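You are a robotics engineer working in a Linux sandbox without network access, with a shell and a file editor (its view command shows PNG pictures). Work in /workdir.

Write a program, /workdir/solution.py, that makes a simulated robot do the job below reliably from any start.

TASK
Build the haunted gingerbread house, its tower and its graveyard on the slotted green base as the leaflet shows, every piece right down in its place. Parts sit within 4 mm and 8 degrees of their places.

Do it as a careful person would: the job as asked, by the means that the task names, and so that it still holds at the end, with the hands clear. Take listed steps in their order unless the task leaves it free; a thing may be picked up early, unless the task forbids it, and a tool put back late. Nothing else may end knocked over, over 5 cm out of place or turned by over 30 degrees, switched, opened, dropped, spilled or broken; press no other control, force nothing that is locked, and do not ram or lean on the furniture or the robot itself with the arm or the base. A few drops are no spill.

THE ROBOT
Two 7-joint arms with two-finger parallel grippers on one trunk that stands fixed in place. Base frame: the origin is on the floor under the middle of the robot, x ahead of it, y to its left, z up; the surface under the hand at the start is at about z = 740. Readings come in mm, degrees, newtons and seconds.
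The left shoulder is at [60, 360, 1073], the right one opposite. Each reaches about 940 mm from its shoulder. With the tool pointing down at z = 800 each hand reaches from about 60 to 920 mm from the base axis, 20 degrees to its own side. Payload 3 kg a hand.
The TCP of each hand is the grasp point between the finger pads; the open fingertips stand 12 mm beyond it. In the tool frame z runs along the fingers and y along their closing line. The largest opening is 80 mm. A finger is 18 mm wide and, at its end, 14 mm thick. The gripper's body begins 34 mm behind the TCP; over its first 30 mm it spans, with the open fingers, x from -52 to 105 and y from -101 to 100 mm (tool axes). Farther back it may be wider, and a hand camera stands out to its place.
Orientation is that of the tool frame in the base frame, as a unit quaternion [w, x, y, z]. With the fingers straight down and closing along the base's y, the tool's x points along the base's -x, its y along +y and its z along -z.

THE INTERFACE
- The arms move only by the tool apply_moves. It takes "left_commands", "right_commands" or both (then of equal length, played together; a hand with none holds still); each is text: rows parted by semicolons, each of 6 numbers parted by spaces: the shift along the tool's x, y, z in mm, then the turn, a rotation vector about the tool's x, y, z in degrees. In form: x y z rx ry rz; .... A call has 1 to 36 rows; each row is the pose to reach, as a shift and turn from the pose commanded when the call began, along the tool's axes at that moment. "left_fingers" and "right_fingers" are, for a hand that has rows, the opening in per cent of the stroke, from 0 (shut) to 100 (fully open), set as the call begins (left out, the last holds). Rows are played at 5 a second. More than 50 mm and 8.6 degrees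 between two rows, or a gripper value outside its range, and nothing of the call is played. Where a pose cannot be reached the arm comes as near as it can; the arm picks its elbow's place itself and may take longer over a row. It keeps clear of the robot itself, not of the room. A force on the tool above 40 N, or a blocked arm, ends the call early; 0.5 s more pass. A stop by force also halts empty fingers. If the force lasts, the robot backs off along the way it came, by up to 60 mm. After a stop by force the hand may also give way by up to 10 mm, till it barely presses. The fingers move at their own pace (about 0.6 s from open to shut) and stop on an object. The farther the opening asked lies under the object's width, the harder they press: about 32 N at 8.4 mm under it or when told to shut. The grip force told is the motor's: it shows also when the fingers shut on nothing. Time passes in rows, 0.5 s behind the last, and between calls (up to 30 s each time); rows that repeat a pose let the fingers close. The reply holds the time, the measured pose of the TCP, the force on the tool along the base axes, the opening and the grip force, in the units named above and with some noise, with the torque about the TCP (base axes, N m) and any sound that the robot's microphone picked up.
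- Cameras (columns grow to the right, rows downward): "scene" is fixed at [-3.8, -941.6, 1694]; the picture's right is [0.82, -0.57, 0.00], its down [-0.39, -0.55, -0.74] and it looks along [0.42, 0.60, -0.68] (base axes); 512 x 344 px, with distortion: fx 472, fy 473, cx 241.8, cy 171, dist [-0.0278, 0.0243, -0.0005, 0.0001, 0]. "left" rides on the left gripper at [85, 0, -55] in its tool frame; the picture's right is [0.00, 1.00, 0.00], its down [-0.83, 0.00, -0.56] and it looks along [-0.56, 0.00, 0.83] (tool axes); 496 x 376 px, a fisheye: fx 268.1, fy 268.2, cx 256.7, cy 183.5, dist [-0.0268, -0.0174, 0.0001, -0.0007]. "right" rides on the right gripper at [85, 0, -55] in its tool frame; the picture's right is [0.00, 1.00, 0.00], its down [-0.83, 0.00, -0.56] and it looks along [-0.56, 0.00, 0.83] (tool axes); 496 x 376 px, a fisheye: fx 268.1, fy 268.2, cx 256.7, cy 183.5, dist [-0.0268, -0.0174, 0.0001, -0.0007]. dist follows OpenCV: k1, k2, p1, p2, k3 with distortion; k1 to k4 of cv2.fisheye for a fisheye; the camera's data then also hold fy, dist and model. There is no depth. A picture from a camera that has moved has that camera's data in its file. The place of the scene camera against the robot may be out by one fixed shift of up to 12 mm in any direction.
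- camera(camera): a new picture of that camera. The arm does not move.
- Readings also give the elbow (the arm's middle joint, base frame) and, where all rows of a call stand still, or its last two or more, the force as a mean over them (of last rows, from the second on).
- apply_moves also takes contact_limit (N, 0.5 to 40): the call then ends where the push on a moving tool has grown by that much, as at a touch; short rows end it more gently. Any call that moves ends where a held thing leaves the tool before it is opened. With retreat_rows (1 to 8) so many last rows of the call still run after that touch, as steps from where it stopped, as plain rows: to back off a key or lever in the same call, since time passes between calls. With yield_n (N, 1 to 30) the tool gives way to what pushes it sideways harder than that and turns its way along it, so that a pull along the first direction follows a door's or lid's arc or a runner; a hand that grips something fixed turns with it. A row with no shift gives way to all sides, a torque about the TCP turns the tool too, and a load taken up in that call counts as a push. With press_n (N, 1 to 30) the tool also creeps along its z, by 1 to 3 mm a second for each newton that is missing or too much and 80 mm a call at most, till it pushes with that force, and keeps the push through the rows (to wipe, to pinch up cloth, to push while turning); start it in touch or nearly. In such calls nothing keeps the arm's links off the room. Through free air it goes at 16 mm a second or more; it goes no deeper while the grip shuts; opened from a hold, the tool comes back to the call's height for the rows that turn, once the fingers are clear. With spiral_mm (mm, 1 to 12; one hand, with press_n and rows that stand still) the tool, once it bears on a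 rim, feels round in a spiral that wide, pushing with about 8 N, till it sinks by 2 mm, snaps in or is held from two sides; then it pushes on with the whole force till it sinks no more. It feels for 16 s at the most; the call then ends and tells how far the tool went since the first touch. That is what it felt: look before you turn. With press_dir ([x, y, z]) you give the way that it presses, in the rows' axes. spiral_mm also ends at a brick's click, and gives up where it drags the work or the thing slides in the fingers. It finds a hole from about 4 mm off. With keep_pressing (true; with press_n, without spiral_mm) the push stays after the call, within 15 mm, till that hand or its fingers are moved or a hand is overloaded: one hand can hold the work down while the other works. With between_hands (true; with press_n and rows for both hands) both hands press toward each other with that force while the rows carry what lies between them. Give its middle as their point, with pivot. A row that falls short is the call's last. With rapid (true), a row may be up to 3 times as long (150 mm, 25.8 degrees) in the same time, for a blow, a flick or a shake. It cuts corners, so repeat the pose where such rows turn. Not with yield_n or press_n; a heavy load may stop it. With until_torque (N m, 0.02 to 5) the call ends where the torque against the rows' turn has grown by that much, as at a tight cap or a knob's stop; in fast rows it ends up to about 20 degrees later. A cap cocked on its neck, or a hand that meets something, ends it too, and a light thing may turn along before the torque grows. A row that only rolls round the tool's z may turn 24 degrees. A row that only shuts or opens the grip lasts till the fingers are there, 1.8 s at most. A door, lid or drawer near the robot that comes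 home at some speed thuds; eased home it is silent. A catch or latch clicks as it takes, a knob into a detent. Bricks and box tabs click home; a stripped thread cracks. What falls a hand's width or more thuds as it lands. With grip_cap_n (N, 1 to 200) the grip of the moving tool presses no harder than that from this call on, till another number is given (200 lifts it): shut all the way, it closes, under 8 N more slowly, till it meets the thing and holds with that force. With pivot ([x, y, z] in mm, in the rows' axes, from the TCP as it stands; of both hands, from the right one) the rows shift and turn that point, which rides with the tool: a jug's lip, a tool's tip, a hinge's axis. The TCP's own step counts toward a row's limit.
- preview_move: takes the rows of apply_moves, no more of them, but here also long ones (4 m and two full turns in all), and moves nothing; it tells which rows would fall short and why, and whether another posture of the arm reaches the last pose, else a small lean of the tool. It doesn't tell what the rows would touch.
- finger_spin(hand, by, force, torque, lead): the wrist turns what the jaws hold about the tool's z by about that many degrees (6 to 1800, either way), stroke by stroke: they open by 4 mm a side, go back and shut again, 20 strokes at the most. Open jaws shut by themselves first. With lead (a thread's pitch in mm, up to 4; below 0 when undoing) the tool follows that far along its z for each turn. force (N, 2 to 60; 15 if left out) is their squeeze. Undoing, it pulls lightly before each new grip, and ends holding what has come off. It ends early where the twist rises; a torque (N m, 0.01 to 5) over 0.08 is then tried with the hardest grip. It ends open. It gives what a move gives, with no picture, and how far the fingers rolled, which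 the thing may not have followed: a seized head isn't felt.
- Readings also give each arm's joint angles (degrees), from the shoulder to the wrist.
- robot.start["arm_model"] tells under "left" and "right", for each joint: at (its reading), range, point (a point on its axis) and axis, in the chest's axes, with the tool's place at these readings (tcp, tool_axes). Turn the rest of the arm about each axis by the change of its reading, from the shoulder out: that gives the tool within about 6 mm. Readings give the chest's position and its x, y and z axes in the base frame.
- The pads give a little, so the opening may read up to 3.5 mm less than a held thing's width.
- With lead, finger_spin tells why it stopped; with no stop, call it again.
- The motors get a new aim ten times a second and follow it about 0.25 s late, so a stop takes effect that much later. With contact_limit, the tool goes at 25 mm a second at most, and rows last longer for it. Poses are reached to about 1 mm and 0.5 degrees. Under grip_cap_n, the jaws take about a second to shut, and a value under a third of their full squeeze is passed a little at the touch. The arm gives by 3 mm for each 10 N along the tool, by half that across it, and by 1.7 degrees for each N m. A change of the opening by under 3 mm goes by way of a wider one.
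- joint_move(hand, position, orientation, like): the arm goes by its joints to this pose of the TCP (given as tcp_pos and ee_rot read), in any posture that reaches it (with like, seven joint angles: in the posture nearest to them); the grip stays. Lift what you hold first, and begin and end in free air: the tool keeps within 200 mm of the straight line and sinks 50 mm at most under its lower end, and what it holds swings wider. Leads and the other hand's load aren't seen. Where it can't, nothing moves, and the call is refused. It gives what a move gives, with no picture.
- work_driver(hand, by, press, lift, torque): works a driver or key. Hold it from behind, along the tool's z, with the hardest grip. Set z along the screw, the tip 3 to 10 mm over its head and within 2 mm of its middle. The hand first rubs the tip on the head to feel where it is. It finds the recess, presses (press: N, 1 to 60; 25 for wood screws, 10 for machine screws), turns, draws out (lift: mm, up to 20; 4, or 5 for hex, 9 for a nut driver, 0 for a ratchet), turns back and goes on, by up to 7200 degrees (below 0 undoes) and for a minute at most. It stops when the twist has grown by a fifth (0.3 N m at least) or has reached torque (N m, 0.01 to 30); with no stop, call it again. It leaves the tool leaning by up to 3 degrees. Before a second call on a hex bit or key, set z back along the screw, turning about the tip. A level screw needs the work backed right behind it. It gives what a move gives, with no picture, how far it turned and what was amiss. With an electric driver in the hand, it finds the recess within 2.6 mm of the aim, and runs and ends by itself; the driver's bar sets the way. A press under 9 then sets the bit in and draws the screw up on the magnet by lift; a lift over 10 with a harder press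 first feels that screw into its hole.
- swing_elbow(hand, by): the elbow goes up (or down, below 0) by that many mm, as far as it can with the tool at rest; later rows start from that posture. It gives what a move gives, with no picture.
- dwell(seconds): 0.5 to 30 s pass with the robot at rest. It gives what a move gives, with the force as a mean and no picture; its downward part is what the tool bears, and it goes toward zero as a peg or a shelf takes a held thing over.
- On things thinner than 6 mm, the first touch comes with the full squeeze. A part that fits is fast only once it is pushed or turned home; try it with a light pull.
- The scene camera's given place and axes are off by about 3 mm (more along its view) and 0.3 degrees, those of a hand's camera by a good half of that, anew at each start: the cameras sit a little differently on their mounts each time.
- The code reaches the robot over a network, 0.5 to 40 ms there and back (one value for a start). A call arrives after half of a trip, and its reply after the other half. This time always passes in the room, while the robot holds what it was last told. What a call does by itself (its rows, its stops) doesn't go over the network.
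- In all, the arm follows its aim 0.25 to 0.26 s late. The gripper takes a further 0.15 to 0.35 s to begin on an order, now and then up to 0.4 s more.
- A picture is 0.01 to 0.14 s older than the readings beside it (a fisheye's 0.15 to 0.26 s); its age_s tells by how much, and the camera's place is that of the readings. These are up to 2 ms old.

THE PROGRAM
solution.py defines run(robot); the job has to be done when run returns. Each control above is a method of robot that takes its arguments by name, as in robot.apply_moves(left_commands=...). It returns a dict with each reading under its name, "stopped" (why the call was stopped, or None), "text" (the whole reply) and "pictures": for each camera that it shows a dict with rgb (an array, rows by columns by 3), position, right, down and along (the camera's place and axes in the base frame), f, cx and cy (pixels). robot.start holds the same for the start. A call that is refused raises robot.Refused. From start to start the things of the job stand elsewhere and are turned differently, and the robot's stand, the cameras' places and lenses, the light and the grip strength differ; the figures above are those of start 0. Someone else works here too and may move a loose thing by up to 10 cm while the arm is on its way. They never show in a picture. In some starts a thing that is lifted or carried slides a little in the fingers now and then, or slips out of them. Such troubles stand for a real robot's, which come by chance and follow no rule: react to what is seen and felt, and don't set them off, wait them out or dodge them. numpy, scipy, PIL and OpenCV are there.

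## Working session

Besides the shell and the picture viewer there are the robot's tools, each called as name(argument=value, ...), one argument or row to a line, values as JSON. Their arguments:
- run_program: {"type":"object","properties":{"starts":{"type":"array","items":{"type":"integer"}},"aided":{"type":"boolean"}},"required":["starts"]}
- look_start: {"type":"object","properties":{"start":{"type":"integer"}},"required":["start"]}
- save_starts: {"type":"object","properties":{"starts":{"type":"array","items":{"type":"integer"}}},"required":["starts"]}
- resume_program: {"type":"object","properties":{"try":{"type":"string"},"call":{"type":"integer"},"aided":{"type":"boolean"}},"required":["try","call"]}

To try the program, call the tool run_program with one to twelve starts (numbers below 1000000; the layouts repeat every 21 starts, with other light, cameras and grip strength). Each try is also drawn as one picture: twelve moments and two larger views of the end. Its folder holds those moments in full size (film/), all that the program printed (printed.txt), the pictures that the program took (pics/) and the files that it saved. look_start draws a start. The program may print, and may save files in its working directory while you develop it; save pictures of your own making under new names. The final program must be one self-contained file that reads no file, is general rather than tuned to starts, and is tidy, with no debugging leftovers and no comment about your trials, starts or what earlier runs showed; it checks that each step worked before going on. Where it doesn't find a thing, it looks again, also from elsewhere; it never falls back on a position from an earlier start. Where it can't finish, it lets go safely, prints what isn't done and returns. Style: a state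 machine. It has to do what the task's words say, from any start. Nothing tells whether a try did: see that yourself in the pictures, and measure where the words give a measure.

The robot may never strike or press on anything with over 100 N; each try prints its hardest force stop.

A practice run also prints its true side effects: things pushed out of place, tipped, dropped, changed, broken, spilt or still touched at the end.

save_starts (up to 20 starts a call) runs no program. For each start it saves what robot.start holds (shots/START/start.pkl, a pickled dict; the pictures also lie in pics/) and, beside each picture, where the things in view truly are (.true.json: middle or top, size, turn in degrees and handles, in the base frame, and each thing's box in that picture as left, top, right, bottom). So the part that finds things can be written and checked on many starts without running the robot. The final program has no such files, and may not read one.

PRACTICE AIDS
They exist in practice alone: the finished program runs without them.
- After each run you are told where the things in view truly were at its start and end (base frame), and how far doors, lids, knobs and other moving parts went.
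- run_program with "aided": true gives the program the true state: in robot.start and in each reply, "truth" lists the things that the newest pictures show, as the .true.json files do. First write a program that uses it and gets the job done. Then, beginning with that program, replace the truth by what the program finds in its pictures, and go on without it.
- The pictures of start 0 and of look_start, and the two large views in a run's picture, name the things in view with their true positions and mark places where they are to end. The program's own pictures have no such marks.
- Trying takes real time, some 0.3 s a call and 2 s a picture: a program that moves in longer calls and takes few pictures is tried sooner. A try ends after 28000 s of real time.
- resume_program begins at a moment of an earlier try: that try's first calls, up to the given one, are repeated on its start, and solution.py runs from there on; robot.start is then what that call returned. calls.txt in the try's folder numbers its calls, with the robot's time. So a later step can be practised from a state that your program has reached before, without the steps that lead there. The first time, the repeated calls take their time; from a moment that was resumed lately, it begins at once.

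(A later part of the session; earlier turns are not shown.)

run_program(
  starts=[326,327,328,329,330,331,332,333,334,335],
)

```text
start 326: the program ran to its end; ended at 1227 s after 700 calls; force stops 0; side effects: none; picture: runs/037_start326/film.png
truly, at the start (base frame, mm): slotted garden base middle [580.0, 58.0, 760.0], turned -90.0 degrees; door gable middle [590.0, 273.0, 813.0], turned -90.0 degrees; window gable middle [680.0, 273.0, 813.0], turned -90.0 degrees; side wall middle [535.0, 273.0, 789.0], turned -90.0 degrees; side wall middle [590.0, 378.0, 789.0], turned -90.0 degrees; biscuit tree middle [680.0, 378.0, 805.0], turned -90.0 degrees; fence middle [480.0, 273.0, 775.0], turned -90.0 degrees; fence middle [535.0, 378.0, 775.0], turned -90.0 degrees; gravestone middle [468.0, -137.0, 778.0], turned -90.0 degrees; gravestone middle [468.0, -195.0, 778.0], turned -90.0 degrees; gravestone middle [468.0, -253.0, 778.0], turned -90.0 degrees; chocolate roof middle [678.0, -204.0, 788.0], turned -90.0 degrees; chimney middle [391.0, -181.0, 757.0], turned -2.0 degrees; wide tower drum middle [428.0, -26.0, 783.0], turned 10.0 degrees; slim tower drum middle [430.0, 82.0, 777.0], turned -13.0 degrees; spire middle [661.0, -314.0, 781.0], turned 120.0 degrees
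truly, at the end (base frame, mm): slotted garden base middle [580.0, 58.0, 760.0], turned -90.0 degrees; door gable middle [575.0, 83.0, 817.0], turned -90.0 degrees; side wall middle [610.0, 41.0, 793.0], turned 0.0 degrees; side wall middle [610.0, 125.0, 793.0], turned -180.0 degrees; biscuit tree middle [620.0, 169.0, 809.0], turned 90.0 degrees; fence middle [504.0, 147.0, 779.0], turned -90.0 degrees; fence middle [504.0, -12.0, 779.0], turned -90.0 degrees; gravestone middle [544.0, -49.0, 782.0], turned -90.0 degrees; gravestone middle [544.0, -12.0, 782.0], turned -90.0 degrees; gravestone middle [544.0, 26.0, 782.0], turned 91.0 degrees; chocolate roof middle [608.0, 83.0, 858.0], turned -90.0 degrees; chimney middle [608.0, 83.0, 903.0], turned -90.0 degrees; wide tower drum middle [622.0, -13.0, 790.0], turned -88.0 degrees; slim tower drum middle [622.0, -13.0, 836.0], turned -89.0 degrees; spire middle [621.0, -13.0, 880.0], turned -29.0 degrees; meringue ghost middle [546.0, 166.0, 784.0], turned -87.0 degrees

start 327: the program ran to its end; ended at 1800 s after 944 calls; force stops 0; side effects: none; picture: runs/037_start327/film.png
truly, at the start (base frame, mm): slotted garden base middle [658.0, 6.0, 760.0], turned 78.0 degrees; door gable middle [640.0, 223.0, 813.0], turned -90.0 degrees; window gable middle [730.0, 223.0, 813.0], turned -90.0 degrees; side wall middle [585.0, 223.0, 789.0], turned -90.0 degrees; side wall middle [640.0, 328.0, 789.0], turned -90.0 degrees; biscuit tree middle [730.0, 328.0, 805.0], turned -90.0 degrees; fence middle [530.0, 223.0, 775.0], turned -90.0 degrees; fence middle [585.0, 328.0, 775.0], turned -90.0 degrees; gravestone middle [518.0, -187.0, 778.0], turned -90.0 degrees; gravestone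 middle [518.0, -245.0, 778.0], turned -90.0 degrees; gravestone middle [518.0, -303.0, 778.0], turned -90.0 degrees; chocolate roof middle [728.0, -254.0, 788.0], turned -90.0 degrees; chimney middle [743.0, -355.0, 769.0], turned -130.0 degrees; wide tower drum middle [477.0, -227.0, 783.0], turned 92.0 degrees; slim tower drum middle [494.0, 21.0, 777.0], turned 43.0 degrees; spire middle [641.0, -435.0, 754.0], turned 109.0 degrees
truly, at the end (base frame, mm): slotted garden base middle [658.0, 6.0, 760.0], turned 78.0 degrees; door gable middle [658.0, -19.0, 817.0], turned -102.0 degrees; window gable middle [589.0, -4.0, 817.0], turned -102.0 degrees; side wall middle [632.0, 29.0, 793.0], turned -12.0 degrees; side wall middle [615.0, -52.0, 793.0], turned 168.0 degrees; biscuit tree middle [596.0, -93.0, 809.0], turned -102.0 degrees; fence middle [714.0, -98.0, 779.0], turned 78.0 degrees; fence middle [748.0, 59.0, 779.0], turned 77.0 degrees; gravestone middle [700.0, 30.0, 782.0], turned -102.0 degrees; gravestone middle [708.0, 67.0, 782.0], turned -102.0 degrees; gravestone middle [716.0, 104.0, 782.0], turned -102.0 degrees; chocolate roof middle [624.0, -12.0, 858.0], turned 78.0 degrees; chimney middle [624.0, -12.0, 903.0], turned -13.0 degrees; wide tower drum middle [632.0, 86.0, 790.0], turned 168.0 degrees; slim tower drum middle [633.0, 87.0, 836.0], turned 166.0 degrees; spire middle [632.0, 87.0, 880.0], turned -141.0 degrees
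insert: the gravestone stopped 18 mm short
insert: the gravestone stopped 18 mm short
insert: the gravestone stopped 19 mm short
insert: the gravestone stopped 16 mm short
inspect: the spire no longer sits right
inspect: the slim drum no longer sits right

start 328: the program ran to its end; ended at 1357 s after 733 calls; force stops 0; side effects: none; picture: runs/037_start328/film.png
truly, at the start (base frame, mm): slotted garden base middle [642.0, -58.0, 760.0], turned -173.0 degrees; door gable middle [690.0, 123.0, 813.0], turned -90.0 degrees; window gable middle [780.0, 123.0, 813.0], turned -90.0 degrees; side wall middle [635.0, 123.0, 789.0], turned -90.0 degrees; side wall middle [690.0, 228.0, 789.0], turned -90.0 degrees; biscuit tree middle [780.0, 228.0, 805.0], turned -90.0 degrees; fence middle [580.0, 123.0, 775.0], turned -90.0 degrees; fence middle [635.0, 228.0, 775.0], turned -90.0 degrees; gravestone middle [568.0, -287.0, 778.0], turned -90.0 degrees; gravestone middle [568.0, -345.0, 778.0], turned -90.0 degrees; gravestone middle [568.0, -403.0, 778.0], turned -90.0 degrees; chocolate roof middle [778.0, -326.0, 788.0], turned -93.0 degrees; chimney middle [501.0, -395.0, 757.0], turned -74.0 degrees; wide tower drum middle [789.0, -461.0, 783.0], turned -129.0 degrees; slim tower drum middle [889.0, -299.0, 756.0], turned -93.0 degrees; spire middle [582.0, -555.0, 754.0], turned -70.0 degrees
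truly, at the end (base frame, mm): slotted garden base middle [642.0, -58.0, 760.0], turned -173.0 degrees; door gable middle [666.0, -50.0, 817.0], turned -173.0 degrees; window gable middle [674.0, -119.0, 817.0], turned -173.0 degrees; side wall middle [629.0, -89.0, 793.0], turned -82.0 degrees; biscuit tree middle [756.0, -84.0, 809.0], turned -173.0 degrees; fence middle [563.0, 9.0, 779.0], turned -173.0 degrees; fence middle [722.0, 29.0, 779.0], turned 7.0 degrees; gravestone middle [568.0, -31.0, 782.0], turned 7.0 degrees; gravestone middle [606.0, -25.0, 782.0], turned 7.0 degrees; gravestone middle [530.0, -35.0, 782.0], turned -173.0 degrees; chocolate roof middle [670.0, -84.0, 858.0], turned 7.0 degrees; chimney middle [670.0, -85.0, 903.0], turned -83.0 degrees; wide tower drum middle [576.0, -108.0, 790.0], turned 97.0 degrees; slim tower drum middle [577.0, -108.0, 836.0], turned 96.0 degrees; spire middle [578.0, -108.0, 880.0], turned -109.0 degrees; meringue ghost middle [745.0, -11.0, 784.0], turned -174.0 degrees
looking: no free way for the left arm

start 329: the program ran to its end; ended at 2863 s after 1335 calls; force stops 4, the hardest at 63 N; side effects: none; picture: runs/037_start329/film.png
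truly, at the start (base frame, mm): slotted garden base middle [630.0, 58.0, 760.0], turned -90.0 degrees; door gable middle [640.0, 273.0, 813.0], turned -90.0 degrees; window gable middle [730.0, 273.0, 813.0], turned -90.0 degrees; side wall middle [585.0, 273.0, 789.0], turned -90.0 degrees; side wall middle [640.0, 378.0, 789.0], turned -90.0 degrees; biscuit tree middle [730.0, 378.0, 805.0], turned -90.0 degrees; fence middle [530.0, 273.0, 775.0], turned -90.0 degrees; fence middle [585.0, 378.0, 775.0], turned -90.0 degrees; gravestone middle [518.0, -137.0, 778.0], turned -90.0 degrees; gravestone middle [518.0, -195.0, 778.0], turned -90.0 degrees; gravestone middle [518.0, -253.0, 778.0], turned -90.0 degrees; chocolate roof middle [764.0, -178.0, 788.0], turned -95.0 degrees; chimney middle [737.0, -286.0, 769.0], turned 147.0 degrees; wide tower drum middle [481.0, 31.0, 783.0], turned -2.0 degrees; slim tower drum middle [604.0, -367.0, 765.0], turned 76.0 degrees; spire middle [515.0, -395.0, 754.0], turned -120.0 degrees
truly, at the end (base frame, mm): slotted garden base middle [630.0, 58.0, 760.0], turned -90.0 degrees; door gable middle [625.0, 84.0, 817.0], turned -90.0 degrees; window gable middle [760.0, 88.0, 764.0], turned -92.0 degrees; side wall middle [661.0, 42.0, 793.0], turned 0.0 degrees; side wall middle [660.0, 125.0, 793.0], turned -180.0 degrees; biscuit tree middle [671.0, 219.0, 786.0], turned 89.0 degrees; fence middle [554.0, -12.0, 779.0], turned -90.0 degrees; fence middle [585.0, 378.0, 775.0], turned -90.0 degrees; gravestone middle [594.0, -50.0, 782.0], turned -90.0 degrees; gravestone middle [594.0, -11.0, 782.0], turned -90.0 degrees; gravestone middle [594.0, 27.0, 782.0], turned 90.0 degrees; chocolate roof middle [805.0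, 69.0, 789.0], turned -111.0 degrees; chimney middle [848.0, -11.0, 750.0], turned 117.0 degrees; wide tower drum middle [672.0, -14.0, 790.0], turned -90.0 degrees; slim tower drum middle [1128.0, -353.0, 756.0], turned -46.0 degrees; spire middle [676.0, 93.0, 783.0], turned 110.0 degrees
carry: the right arm was stopped on its way: stopped in row 12 (right hand): the held thing left the tool; the commanded pose is now the measured one
carry: the right arm was stopped on its way: stopped in row 17 (right hand): the held thing left the tool; the commanded pose is now the measured one
carry: the left arm was stopped on its way: stopped in row 7 (left hand): the force on the tool passed its limit at 54 N (the readings are from after the stop); the commanded pose is now the measured one
carry: the left arm was stopped on its way: stopped in row 4 (left hand): the force on the tool passed its limit at 63 N (the readings are from after the stop); the commanded pose is now the measured one
carry: the base is not where it was
carry: the base is not where it was
carry: the base is not where it was
carry: the base is not where it was
carry: the left arm was stopped on its way: stopped in row 3 (left hand): the force on the tool passed its limit at 40 N (the readings are from after the stop); the commanded pose is now the measured one
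carry: the base is not where it was
carry: the base is not where it was
carry: the left arm was stopped on its way: stopped in row 25 (left hand): the force on the tool passed its limit at 40 N (the readings are from after the stop); the commanded pose is now the measured one
inspect: the fence no longer sits right
inspect: the tree no longer sits right
inspect: the chimney no longer sits right
inspect: the spire no longer sits right
inspect: the slim drum no longer sits right
inspect: the roof no longer sits right
inspect: the window gable no longer sits right
inspect: the side wall no longer sits right
pick: the right arm was stopped on its way: the arm fell short
not done: step 2, window gable
not done: step 4, roof
not done: step 5, slim drum
not done: step 6, spire
not done: step 6, chimney
not done: step 7, tree
not done: step 9, fence

start 330: the program ran to its end; ended at 1153 s after 620 calls; force stops 0; side effects: none; picture: runs/037_start330/film.png
truly, at the start (base frame, mm): slotted garden base middle [680.0, -92.0, 760.0], turned -90.0 degrees; door gable middle [690.0, 123.0, 813.0], turned -90.0 degrees; window gable middle [780.0, 123.0, 813.0], turned -90.0 degrees; side wall middle [635.0, 123.0, 789.0], turned -90.0 degrees; side wall middle [690.0, 228.0, 789.0], turned -90.0 degrees; biscuit tree middle [780.0, 228.0, 805.0], turned -90.0 degrees; fence middle [580.0, 123.0, 775.0], turned -90.0 degrees; fence middle [635.0, 228.0, 775.0], turned -90.0 degrees; gravestone middle [568.0, -287.0, 778.0], turned -90.0 degrees; gravestone middle [568.0, -345.0, 778.0], turned -90.0 degrees; gravestone middle [568.0, -403.0, 778.0], turned -90.0 degrees; chocolate roof middle [688.0, -528.0, 782.0], turned -179.0 degrees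; chimney middle [801.0, -459.0, 769.0], turned 38.0 degrees; wide tower drum middle [778.0, -293.0, 783.0], turned 57.0 degrees; slim tower drum middle [897.0, -391.0, 756.0], turned -92.0 degrees; spire middle [537.0, -476.0, 781.0], turned 77.0 degrees
truly, at the end (base frame, mm): slotted garden base middle [680.0, -92.0, 760.0], turned -90.0 degrees; door gable middle [675.0, -67.0, 817.0], turned -90.0 degrees; window gable middle [745.0, -67.0, 817.0], turned -90.0 degrees; side wall middle [710.0, -108.0, 793.0], turned 180.0 degrees; biscuit tree middle [720.0, 19.0, 809.0], turned -90.0 degrees; fence middle [604.0, -162.0, 779.0], turned -90.0 degrees; fence middle [604.0, -1.0, 779.0], turned 90.0 degrees; gravestone middle [644.0, -124.0, 782.0], turned -90.0 degrees; gravestone middle [645.0, -199.0, 782.0], turned 90.0 degrees; gravestone middle [644.0, -161.0, 782.0], turned -90.0 degrees; chocolate roof middle [710.0, -67.0, 858.0], turned -90.0 degrees; chimney middle [709.0, -66.0, 903.0], turned 0.0 degrees; wide tower drum middle [723.0, -163.0, 790.0], turned -180.0 degrees; slim tower drum middle [723.0, -163.0, 836.0], turned 88.0 degrees; spire middle [724.0, -162.0, 880.0], turned 140.0 degrees; meringue ghost middle [646.0, 16.0, 784.0], turned -90.0 degrees

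start 331: the program ran to its end; ended at 1723 s after 868 calls; force stops 0; side effects: none; picture: runs/037_start331/film.png
truly, at the start (base frame, mm): slotted garden base middle [786.0, 111.0, 760.0], turned 1.0 degrees; door gable middle [740.0, 273.0, 813.0], turned -90.0 degrees; window gable middle [830.0, 273.0, 813.0], turned -90.0 degrees; side wall middle [685.0, 273.0, 789.0], turned -90.0 degrees; side wall middle [740.0, 378.0, 789.0], turned -90.0 degrees; biscuit tree middle [830.0, 378.0, 805.0], turned -90.0 degrees; fence middle [630.0, 273.0, 775.0], turned -90.0 degrees; fence middle [685.0, 378.0, 775.0], turned -90.0 degrees; gravestone middle [618.0, -137.0, 778.0], turned -90.0 degrees; gravestone middle [618.0, -195.0, 778.0], turned -90.0 degrees; gravestone middle [618.0, -253.0, 778.0], turned -90.0 degrees; chocolate roof middle [872.0, -248.0, 783.0], turned 167.0 degrees; chimney middle [667.0, -386.0, 750.0], turned -108.0 degrees; wide tower drum middle [817.0, -130.0, 783.0], turned -25.0 degrees; slim tower drum middle [770.0, -66.0, 768.0], turned 165.0 degrees; spire middle [566.0, -173.0, 781.0], turned -112.0 degrees
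truly, at the end (base frame, mm): slotted garden base middle [700.0, 57.0, 760.0], turned -89.0 degrees; door gable middle [694.0, 82.0, 817.0], turned -90.0 degrees; window gable middle [764.0, 83.0, 817.0], turned -89.0 degrees; side wall middle [730.0, 41.0, 793.0], turned -179.0 degrees; side wall middle [729.0, 124.0, 793.0], turned 1.0 degrees; biscuit tree middle [738.0, 168.0, 809.0], turned 91.0 degrees; fence middle [625.0, -14.0, 779.0], turned 90.0 degrees; fence middle [622.0, 146.0, 779.0], turned 91.0 degrees; gravestone middle [666.0, -52.0, 782.0], turned -89.0 degrees; gravestone middle [664.0, 25.0, 782.0], turned 90.0 degrees; gravestone middle [664.0, -13.0, 782.0], turned -89.0 degrees; chocolate roof middle [729.0, 82.0, 858.0], turned -89.0 degrees; chimney middle [729.0, 83.0, 903.0], turned -89.0 degrees; wide tower drum middle [742.0, -14.0, 790.0], turned 92.0 degrees; slim tower drum middle [742.0, -14.0, 836.0], turned -13.0 degrees; spire middle [741.0, -13.0, 880.0], turned -130.0 degrees

start 332: the program ran to its end; ended at 1036 s after 606 calls; force stops 0; side effects: none; picture: runs/037_start332/film.png
truly, at the start (base frame, mm): slotted garden base middle [630.0, 58.0, 760.0], turned -90.0 degrees; door gable middle [640.0, 273.0, 813.0], turned -90.0 degrees; window gable middle [730.0, 273.0, 813.0], turned -90.0 degrees; side wall middle [585.0, 273.0, 789.0], turned -90.0 degrees; side wall middle [640.0, 378.0, 789.0], turned -90.0 degrees; biscuit tree middle [730.0, 378.0, 805.0], turned -90.0 degrees; fence middle [530.0, 273.0, 775.0], turned -90.0 degrees; fence middle [585.0, 378.0, 775.0], turned -90.0 degrees; gravestone middle [518.0, -137.0, 778.0], turned -90.0 degrees; gravestone middle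 [518.0, -195.0, 778.0], turned -90.0 degrees; gravestone middle [518.0, -253.0, 778.0], turned -90.0 degrees; chocolate roof middle [781.0, -236.0, 783.0], turned 172.0 degrees; chimney middle [494.0, -39.0, 769.0], turned 119.0 degrees; wide tower drum middle [601.0, -360.0, 771.0], turned 141.0 degrees; slim tower drum middle [690.0, -352.0, 765.0], turned 80.0 degrees; spire middle [496.0, -374.0, 754.0], turned -13.0 degrees
truly, at the end (base frame, mm): slotted garden base middle [630.0, 58.0, 760.0], turned -90.0 degrees; door gable middle [625.0, 84.0, 817.0], turned -90.0 degrees; window gable middle [695.0, 84.0, 817.0], turned -90.0 degrees; side wall middle [660.0, 42.0, 793.0], turned 0.0 degrees; side wall middle [660.0, 125.0, 793.0], turned 180.0 degrees; biscuit tree middle [670.0, 168.0, 809.0], turned 90.0 degrees; fence middle [554.0, 149.0, 779.0], turned -90.0 degrees; fence middle [554.0, -12.0, 779.0], turned -90.0 degrees; gravestone middle [594.0, -50.0, 782.0], turned -90.0 degrees; gravestone middle [594.0, -12.0, 782.0], turned -90.0 degrees; gravestone middle [594.0, 26.0, 782.0], turned 90.0 degrees; chocolate roof middle [661.0, 84.0, 858.0], turned -90.0 degrees; chimney middle [661.0, 84.0, 903.0], turned 90.0 degrees; wide tower drum middle [673.0, -13.0, 790.0], turned 89.0 degrees; slim tower drum middle [673.0, -13.0, 836.0], turned -2.0 degrees; spire middle [672.0, -13.0, 880.0], turned -147.0 degrees

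start 333: the program ran to its end; ended at 1446 s after 639 calls; force stops 0; side effects: none; picture: runs/037_start333/film.png
truly, at the start (base frame, mm): slotted garden base middle [721.0, -103.0, 760.0], turned -91.0 degrees; door gable middle [690.0, 123.0, 813.0], turned -90.0 degrees; window gable middle [780.0, 123.0, 813.0], turned -90.0 degrees; side wall middle [635.0, 123.0, 789.0], turned -90.0 degrees; side wall middle [690.0, 228.0, 789.0], turned -90.0 degrees; biscuit tree middle [780.0, 228.0, 805.0], turned -90.0 degrees; fence middle [580.0, 123.0, 775.0], turned -90.0 degrees; fence middle [635.0, 228.0, 775.0], turned -90.0 degrees; gravestone middle [568.0, -287.0, 778.0], turned -90.0 degrees; gravestone middle [568.0, -345.0, 778.0], turned -90.0 degrees; gravestone middle [568.0, -403.0, 778.0], turned -90.0 degrees; chocolate roof middle [796.0, -371.0, 788.0], turned -74.0 degrees; chimney middle [717.0, -539.0, 750.0], turned 169.0 degrees; wide tower drum middle [522.0, -413.0, 783.0], turned 80.0 degrees; slim tower drum middle [621.0, -548.0, 756.0], turned -178.0 degrees; spire middle [539.0, -560.0, 754.0], turned 4.0 degrees
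truly, at the end (base frame, mm): slotted garden base middle [721.0, -103.0, 760.0], turned -91.0 degrees; door gable middle [716.0, -78.0, 817.0], turned -91.0 degrees; window gable middle [801.0, -79.0, 822.0], turned -93.0 degrees; side wall middle [751.0, -114.0, 794.0], turned 178.0 degrees; side wall middle [753.0, -43.0, 794.0], turned -1.0 degrees; biscuit tree middle [780.0, 228.0, 805.0], turned -90.0 degrees; fence middle [580.0, 123.0, 775.0], turned -90.0 degrees; fence middle [635.0, 228.0, 775.0], turned -90.0 degrees; gravestone middle [568.0, -287.0, 778.0], turned -90.0 degrees; gravestone middle [568.0, -345.0, 778.0], turned -90.0 degrees; gravestone middle [568.0, -403.0, 778.0], turned -90.0 degrees; chocolate roof middle [757.0, -78.0, 850.0], turned -91.0 degrees; chimney middle [737.0, -78.0, 888.0], turned 173.0 degrees; wide tower drum middle [761.0, -175.0, 790.0], turned -1.0 degrees; slim tower drum middle [761.0, -175.0, 836.0], turned -2.0 degrees; spire middle [761.0, -175.0, 880.0], turned -176.0 degrees
insert: the roof stopped 5 mm short
not done: step 6, chimney
not done: step 7, pumpkin
not done: step 7, ghost
not done: step 7, tree
not done: step 8, gravestone
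not done: step 8, gravestone
not done: step 8, gravestone
not done: step 9, fence
not done: step 9, fence

start 334: the program ran to its end; ended at 1409 s after 793 calls; force stops 0; side effects: none; picture: runs/037_start334/film.png
truly, at the start (base frame, mm): slotted garden base middle [710.0, -34.0, 760.0], turned -16.0 degrees; door gable middle [740.0, 173.0, 813.0], turned -90.0 degrees; window gable middle [830.0, 173.0, 813.0], turned -90.0 degrees; side wall middle [685.0, 173.0, 789.0], turned -90.0 degrees; side wall middle [740.0, 278.0, 789.0], turned -90.0 degrees; biscuit tree middle [830.0, 278.0, 805.0], turned -90.0 degrees; fence middle [630.0, 173.0, 775.0], turned -90.0 degrees; fence middle [685.0, 278.0, 775.0], turned -90.0 degrees; gravestone middle [618.0, -237.0, 778.0], turned -90.0 degrees; gravestone middle [618.0, -295.0, 778.0], turned -90.0 degrees; gravestone middle [618.0, -353.0, 778.0], turned -90.0 degrees; chocolate roof middle [858.0, -321.0, 788.0], turned 28.0 degrees; chimney middle [846.0, -189.0, 769.0], turned 33.0 degrees; wide tower drum middle [771.0, -477.0, 760.0], turned 176.0 degrees; slim tower drum middle [541.0, -297.0, 765.0], turned 142.0 degrees; spire middle [692.0, -468.0, 769.0], turned -106.0 degrees
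truly, at the end (base frame, mm): slotted garden base middle [698.0, -42.0, 760.0], turned -90.0 degrees; door gable middle [693.0, -18.0, 817.0], turned -90.0 degrees; window gable middle [763.0, -17.0, 817.0], turned -89.0 degrees; side wall middle [729.0, -59.0, 793.0], turned 1.0 degrees; biscuit tree middle [738.0, 68.0, 809.0], turned -90.0 degrees; fence middle [622.0, -113.0, 779.0], turned -90.0 degrees; fence middle [621.0, 47.0, 779.0], turned 90.0 degrees; gravestone middle [662.0, -74.0, 782.0], turned -90.0 degrees; gravestone middle [663.0, -150.0, 782.0], turned 90.0 degrees; gravestone middle [663.0, -113.0, 782.0], turned -90.0 degrees; chocolate roof middle [729.0, -17.0, 858.0], turned 90.0 degrees; chimney middle [729.0, -17.0, 903.0], turned 91.0 degrees; wide tower drum middle [740.0, -113.0, 790.0], turned 90.0 degrees; slim tower drum middle [739.0, -113.0, 836.0], turned -91.0 degrees; spire middle [739.0, -113.0, 880.0], turned 154.0 degrees; meringue ghost middle [663.0, 66.0, 784.0], turned -90.0 degrees

start 335: the program ran to its end; ended at 1103 s after 610 calls; force stops 0; side effects: none; picture: runs/037_start335/film.png
truly, at the start (base frame, mm): slotted garden base middle [730.0, -42.0, 760.0], turned -90.0 degrees; door gable middle [740.0, 173.0, 813.0], turned -90.0 degrees; window gable middle [830.0, 173.0, 813.0], turned -90.0 degrees; side wall middle [685.0, 173.0, 789.0], turned -90.0 degrees; side wall middle [740.0, 278.0, 789.0], turned -90.0 degrees; biscuit tree middle [830.0, 278.0, 805.0], turned -90.0 degrees; fence middle [630.0, 173.0, 775.0], turned -90.0 degrees; fence middle [685.0, 278.0, 775.0], turned -90.0 degrees; gravestone middle [618.0, -237.0, 778.0], turned -90.0 degrees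; gravestone middle [618.0, -295.0, 778.0], turned -90.0 degrees; gravestone middle [618.0, -353.0, 778.0], turned -90.0 degrees; chocolate roof middle [914.0, -339.0, 783.0], turned 161.0 degrees; chimney middle [590.0, -112.0, 769.0], turned -1.0 degrees; wide tower drum middle [889.0, -213.0, 783.0], turned -14.0 degrees; slim tower drum middle [545.0, -218.0, 765.0], turned -137.0 degrees; spire middle [792.0, -328.0, 781.0], turned 59.0 degrees
truly, at the end (base frame, mm): slotted garden base middle [730.0, -41.0, 760.0], turned -90.0 degrees; door gable middle [726.0, -17.0, 817.0], turned -90.0 degrees; window gable middle [795.0, -17.0, 817.0], turned -90.0 degrees; side wall middle [760.0, -58.0, 793.0], turned 0.0 degrees; side wall middle [761.0, 25.0, 793.0], turned 0.0 degrees; biscuit tree middle [770.0, 69.0, 809.0], turned -90.0 degrees; fence middle [654.0, 48.0, 779.0], turned 90.0 degrees; fence middle [654.0, -112.0, 779.0], turned -90.0 degrees; gravestone middle [694.0, -74.0, 782.0], turned -90.0 degrees; gravestone middle [694.0, -149.0, 782.0], turned 90.0 degrees; gravestone middle [695.0, -111.0, 782.0], turned -90.0 degrees; chocolate roof middle [761.0, -17.0, 858.0], turned -90.0 degrees; chimney middle [760.0, -17.0, 903.0], turned 180.0 degrees; wide tower drum middle [772.0, -113.0, 790.0], turned 89.0 degrees; slim tower drum middle [772.0, -112.0, 836.0], turned -178.0 degrees; spire middle [773.0, -112.0, 880.0], turned 91.0 degrees
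```

```bash
cd /workdir/dev; cat cs.py; ls ../runs/037_start333/pics | wc -l; grep -n "" ../runs/037_start333/calls.txt | tail -2; ls ../runs/037_start329/pics | wc -l; grep -i "stop\|left the" ../runs/037_start329/calls.txt | head -30; head -3 ../runs/037_start329/calls.txt
```

```text
import sys,glob,cv2,numpy as np
d='/workdir/runs/'+sys.argv[1]
files=[f for f in sorted(glob.glob(d+'/pics/*.png'),key=lambda f:int(f.split('/')[-1].split('_')[0])) if '/000_' not in f]
calls=[l.split() for l in open(d+'/calls.txt') if 'camera' in l]
t0,t1=float(sys.argv[2]),float(sys.argv[3]); k=float(sys.argv[4]) if len(sys.argv)>4 else 0.75
ims=[]
for n,(f,c) in enumerate(zip(files,calls)):
    if t0<=float(c[1])<=t1:
        im=cv2.resize(cv2.imread(f),None,fx=k,fy=k,interpolation=cv2.INTER_AREA)
        cv2.putText(im,f"p{n+1} c{c[0]} {c[1]}s {f.split('_')[-1][0]}",(3,14),0,0.5,(0,255,255),1); ims.append(im)
cols=int(1500//ims[0].shape[1])
while len(ims)%cols: ims.append(0*ims[0])
cv2.imwrite('/workdir/dev/a.png',np.vstack([np.hstack(ims[i:i+cols]) for i in range(0,len(ims),cols)]))
print(len(files),len(calls),len(ims))
290
638:638 1431.8 s camera
639:639 1446.0 s apply_moves
580
1 1.0 s dwell
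2 1.1 s camera
3 1.1 s camera
```

View /workdir/runs/037_start333/film.png

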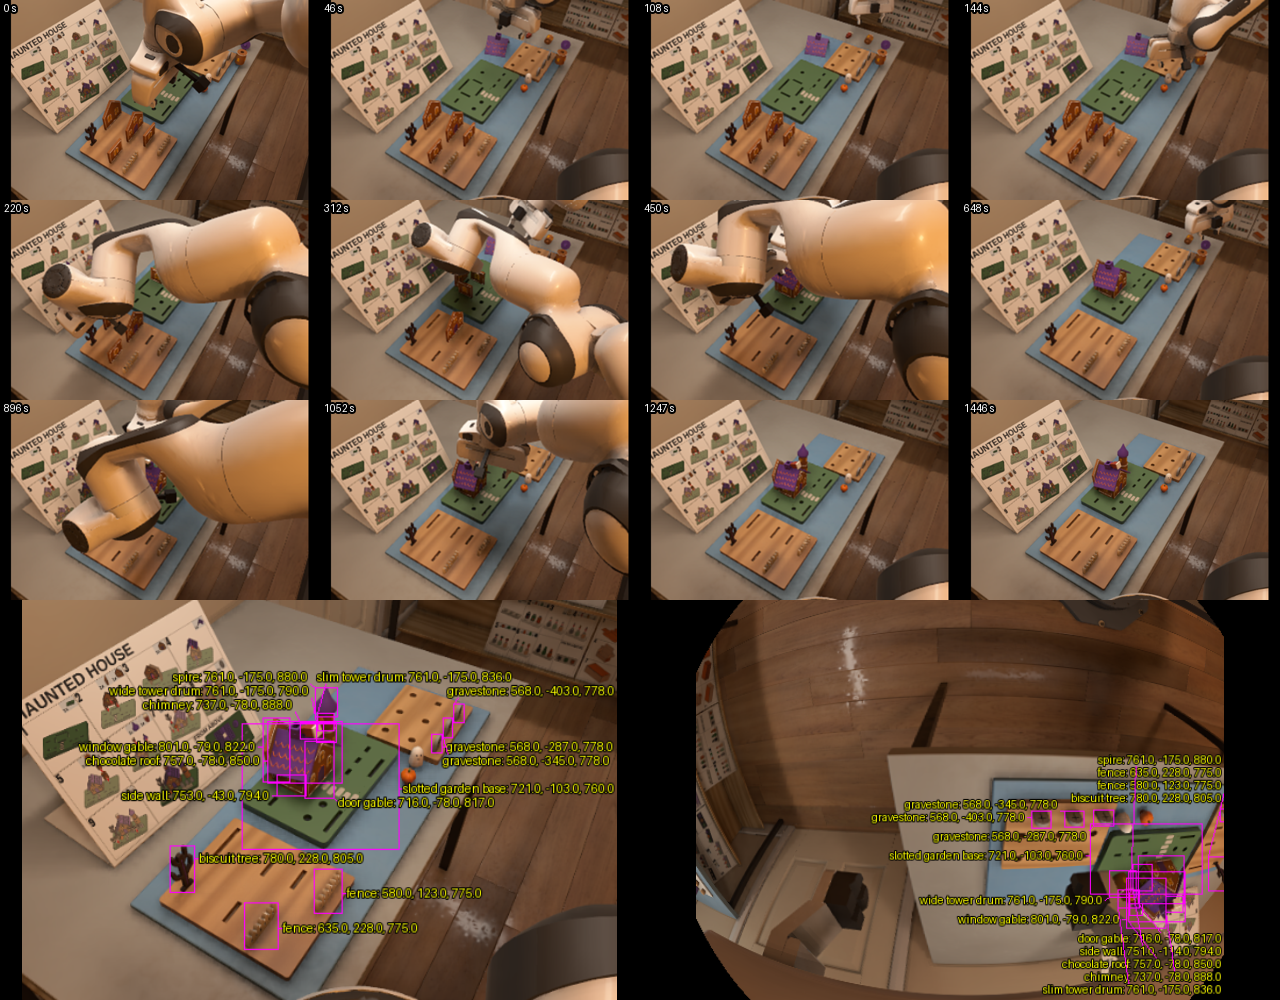

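View /workdir/runs/037_start329/film.png

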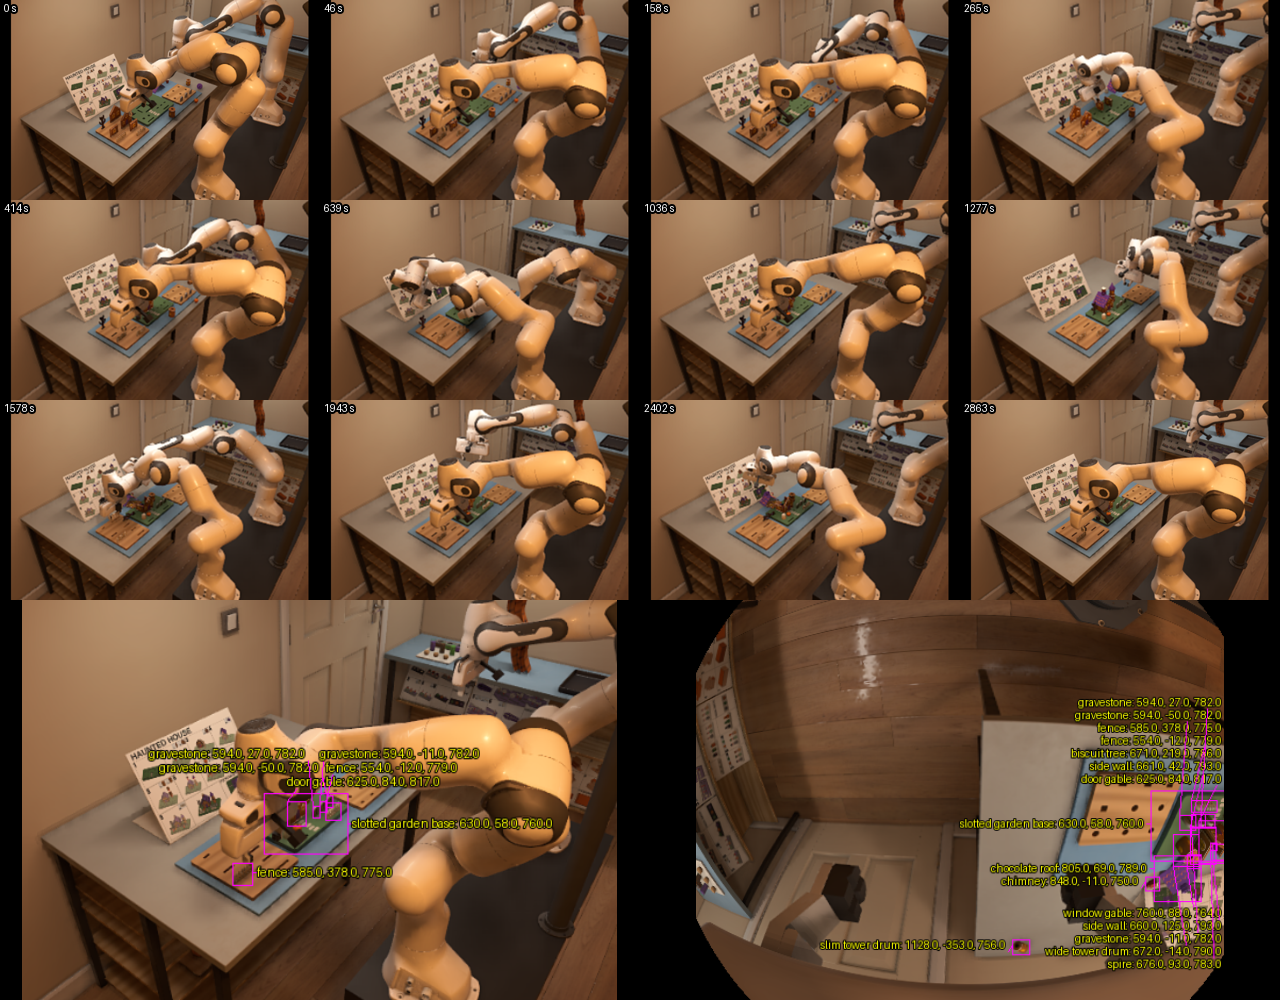

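```bash
cd /workdir/dev; python cs.py 037_start329 1230 1560 0.6; cp a.png b.png; python cs.py 037_start333 330 520 0.6; awk '$2>1270 && $2<1480' ../runs/037_start329/calls.txt | tr '\n' ';' | cut -c1-3000; ls ../runs/037_start329; sed -n 102,229p src/50_body.py
```

```text
287 287 35
142 142 20
683 1271.0 s apply_moves;684 1272.5 s apply_moves;685 1273.5 s dwell;686 1273.6 s camera;687 1276.9 s apply_moves;688 1281.9 s apply_moves;689 1283.3 s apply_moves;690 1290.2 s apply_moves;691 1291.1 s apply_moves;692 1292.1 s dwell;693 1292.2 s camera;694 1293.4 s apply_moves;695 1295.1 s apply_moves;696 1295.8 s apply_moves;697 1296.5 s apply_moves;698 1297.3 s apply_moves;699 1298.7 s apply_moves;700 1300.2 s apply_moves;701 1301.6 s apply_moves;702 1304.0 s apply_moves;703 1309.9 s apply_moves;704 1310.6 s apply_moves;705 1311.6 s dwell;706 1311.6 s camera;707 1311.7 s camera;708 1313.1 s apply_moves;709 1314.2 s apply_moves;710 1314.9 s apply_moves;711 1317.4 s apply_moves;712 1318.3 s apply_moves;713 1319.8 s apply_moves;714 1320.8 s dwell;715 1320.8 s camera;716 1320.9 s camera;717 1323.5 s apply_moves;718 1329.0 s apply_moves;719 1329.8 s apply_moves;720 1336.3 s apply_moves;721 1337.0 s apply_moves;722 1338.0 s dwell;723 1338.1 s camera;724 1344.8 s apply_moves;725 1346.5 s apply_moves;726 1347.5 s dwell;727 1347.6 s camera;728 1354.8 s apply_moves;729 1356.3 s apply_moves;730 1357.3 s dwell;731 1357.3 s camera;732 1364.3 s apply_moves;733 1370.1 s apply_moves;734 1371.2 s apply_moves;735 1372.2 s dwell;736 1372.3 s camera;737 1376.5 s apply_moves;738 1382.3 s apply_moves;739 1386.1 s apply_moves;740 1387.1 s dwell;741 1387.1 s camera;742 1396.7 s apply_moves;743 1401.7 s apply_moves;744 1402.7 s dwell;745 1402.7 s camera;746 1412.9 s apply_moves;747 1414.5 s apply_moves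;748 1418.4 s apply_moves;749 1419.4 s dwell;750 1419.4 s camera;751 1420.6 s apply_moves;752 1422.4 s apply_moves;753 1423.1 s apply_moves;754 1423.8 s apply_moves;755 1424.9 s apply_moves;756 1426.2 s apply_moves;757 1428.3 s apply_moves;758 1429.8 s apply_moves;759 1431.7 s apply_moves;760 1432.7 s dwell;761 1433.9 s apply_moves;762 1435.3 s apply_moves;763 1436.3 s dwell;764 1437.7 s apply_moves;765 1439.1 s apply_moves;766 1445.1 s apply_moves;767 1446.3 s apply_moves;768 1447.3 s dwell;769 1447.3 s camera;770 1447.3 s camera;771 1449.6 s dwell;772 1453.8 s apply_moves;773 1455.1 s apply_moves;774 1461.3 s apply_moves;775 1462.3 s dwell;776 1462.3 s camera;777 1462.3 s camera;778 1468.6 s apply_moves;779 1471.2 s apply_moves;780 1472.5 s apply_moves;781 1478.7 s apply_moves;782 1479.8 s dwell;783 1479.8 s camera;784 1479.8 s camera;
calls.txt
film
film.png
pics
printed.txt
solution.py
    def room_along(self, hand, postures, terrain, others, gaps):
        """The room around the arm, its load and its hand, with each of these gaps, at each posture."""
        arm = self.arms[hand]
        tools, balls = arm.forward(postures)[0], arm.all_balls(postures)
        rooms = [terrain.arm_room(tools, arm.balls(postures)) + 2, ball_gap(balls, others) - 10,
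                 ball_gap(balls[:, -len(HAND_BALLS):], arm.trunk) - 10,
                 *(terrain.finger_room(tools, gap) for gap in gaps)]
        if self.loads[hand]:
            part, in_tool = self.loads[hand]
            rooms.append(terrain.room(carry(tools @ in_tool, part.shape.skin[::2])))
        return np.min(rooms, axis=0)

    def route(self, hand, goal, terrain, gaps):
        """Legs of close postures that lead to the goal posture through free air, with a load low and over the
        bench; None if there are none."""
        arm, others = self.arms[hand], self.balls(OTHER[hand])
        ends = np.array([self.joints(hand), goal])
        end_tools = arm.forward(ends)[0]
        end_rooms = self.room_along(hand, ends, terrain, others, gaps)
        nodes = [ends, [arm.home, np.r_[arm.home[:6], ends[0, 6]], np.r_[arm.home[:6], ends[1, 6]]]]
        for joints, tool in zip(ends, end_tools):
            postures, strain = arm.solve(np.array([shift(*way) @ tool for way in DETOURS]),
                                         np.tile(joints, (len(DETOURS), 1)))
            nodes.append(postures[np.isfinite(strain)])
        nodes = np.concatenate(nodes)

        def is_free(postures):
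            away = np.linalg.norm(arm.forward(postures)[0][:, None, :3, 3] - end_tools[:, :3, 3], axis=2)
            wanted = np.minimum(14, (np.minimum(end_rooms, 10) - 1.5 + 0.08 * np.maximum(0, away - 40)).min(1))
            return self.room_along(hand, postures, terrain, others, gaps) >= wanted

        def leg(a, b):
            return np.linspace(nodes[a], nodes[b], 2 + int(np.linalg.norm((nodes[a] - nodes[b]) * JOINT_WEIGHTS) / 1.5))

        nodes = nodes[is_free(nodes) | (np.arange(len(nodes)) < 2)]
        lengths = 8 + np.linalg.norm((nodes[:, None] - nodes) * JOINT_WEIGHTS, axis=2)
        if self.loads[hand]:
            _, y, z = carry(inverse(self.world.bench.pose), arm.forward(nodes)[0][:, :3, 3]).T
            lengths += np.maximum(0, z) / 5 + 2 * np.maximum(0, -120 - y)
        checked = set()
        for _ in range(400):
            before = dijkstra(lengths, indices=1, return_predecessors=True)[1]
            if before[0] < 0:
                return None
            path = [0]
            while path[-1] != 1:
                path.append(before[path[-1]])
            for a, b in zip(path, path[1:]):
                if (a, b) not in checked and not is_free(leg(a, b)).all():
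                    lengths[a, b] = lengths[b, a] = 0
                    break
                checked.add((a, b))
            else:
                return [leg(a, b) for a, b in zip(path, path[1:])]
        return None

    def travel(self, hand, goal, opening=None, may_park=True):
        """Takes the arm to this posture through free air, moving the other arm away if need be."""
        terrain, gaps = self.terrain(), np.unique(np.linspace(self.gap(hand), opening or self.gap(hand), 3).round())
        crowded = ball_gap(self.arms[hand].all_balls(goal[None]), self.balls(OTHER[hand]))[0] < 20
        may_park &= not (self.is_parked(OTHER[hand]) or self.loads[OTHER[hand]])
        legs = None if crowded and may_park else self.route(hand, goal, terrain, gaps)
        if legs is None and may_park:
            self.park(OTHER[hand], goal is not self.arms[hand].home and not self.loads[hand])
            legs, may_park = self.route(hand, goal, terrain, gaps), False
        if legs is None:
            raise Setback(f"no free way for the {hand} arm")
        stopped = self.follow(hand, legs, terrain, gaps, opening)
        if stopped == SHORT and may_park:
            self.park(OTHER[hand], False)
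            self.travel(hand, goal, opening, False)
        elif stopped:
            raise Setback(f"the {hand} arm was stopped on its way: {stopped}")

    def follow(self, hand, legs, terrain, gaps, opening):
        """Takes the arm along a route, and sets its fingers where they first have room. Returns why it was
        stopped, if it was."""
        for leg in legs:
            rooms = self.room_along(hand, leg, terrain, self.balls(OTHER[hand]), gaps)
            free = grey_opening(rooms, 5) > 15
            cuts = [0, *np.nonzero(free[1:] != free[:-1])[0] + 1, len(leg) - 1]
            for first, last in zip(cuts, cuts[1:]):
                stretch = slice(first, last + 1)
                if opening and rooms[first] > 8:
                    self.fingers(hand, opening)
                    opening = None
                stopped = (self.swing(hand, leg[stretch]) if free[first]
                           else self.creep(hand, leg[stretch], rooms[stretch]))
                if stopped:
                    return stopped
        if opening:
            self.fingers(hand, opening)
        return None

    def creep(self, hand, postures, rooms):
        """Takes the tool through the poses of these postures, the slower the less room it has."""
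        tools, poses = self.arms[hand].forward(postures)[0], [self.tool(hand)]
        for tool, beyond, pace in zip(tools, tools[1:], np.clip(rooms[1:] / 18, 0.4, 1)):
            if not is_near(poses[-1], beyond, pace * ROW_SHIFT, pace * ROW_TURN):
                poses += between(poses[-1], tool)
        return self.play(hand, poses[1:] + between(poses[-1], tools[-1]))

    def swing(self, hand, postures):
        """Takes the arm by its joints along a line of postures, which keeps its elbow where it is meant to be."""
        tools = self.arms[hand].forward(postures)[0]
        places = tools[:, :3, 3]
        strays = places - np.linspace(places[0], places[-1], len(places))
        if np.linalg.norm(strays, axis=1).max() > 100 or strays[:, 2].min() < -30:
            half = len(postures) // 2
            return self.swing(hand, postures[:half + 1]) or self.swing(hand, postures[half:])
        goal = inverse(self.drifts[hand]) @ tools[-1]
        x, y, z, w = Rotation.from_matrix(goal[:3, :3]).as_quat().tolist()
        try:
            self.reading = self.robot.joint_move(hand=hand, position=goal[:3, 3].tolist(), orientation=[w, x, y, z],
                                                 like=postures[-1].tolist())
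        except self.robot.Refused:
            return self.creep(hand, postures, np.full(len(postures), 18.0))
        return self.reading["stopped"] or (SHORT if apart(self.tool(hand), tools[-1])[0] > 25 else None)

    def is_parked(self, hand):
        arm = self.arms[hand]
        return apart(self.tool(hand), arm.forward(arm.home[None])[0][0])[0] < 30

    def park(self, hand, may_park=True):
        if not self.is_parked(hand):
            self.travel(hand, self.arms[hand].home, may_park=may_park)
```

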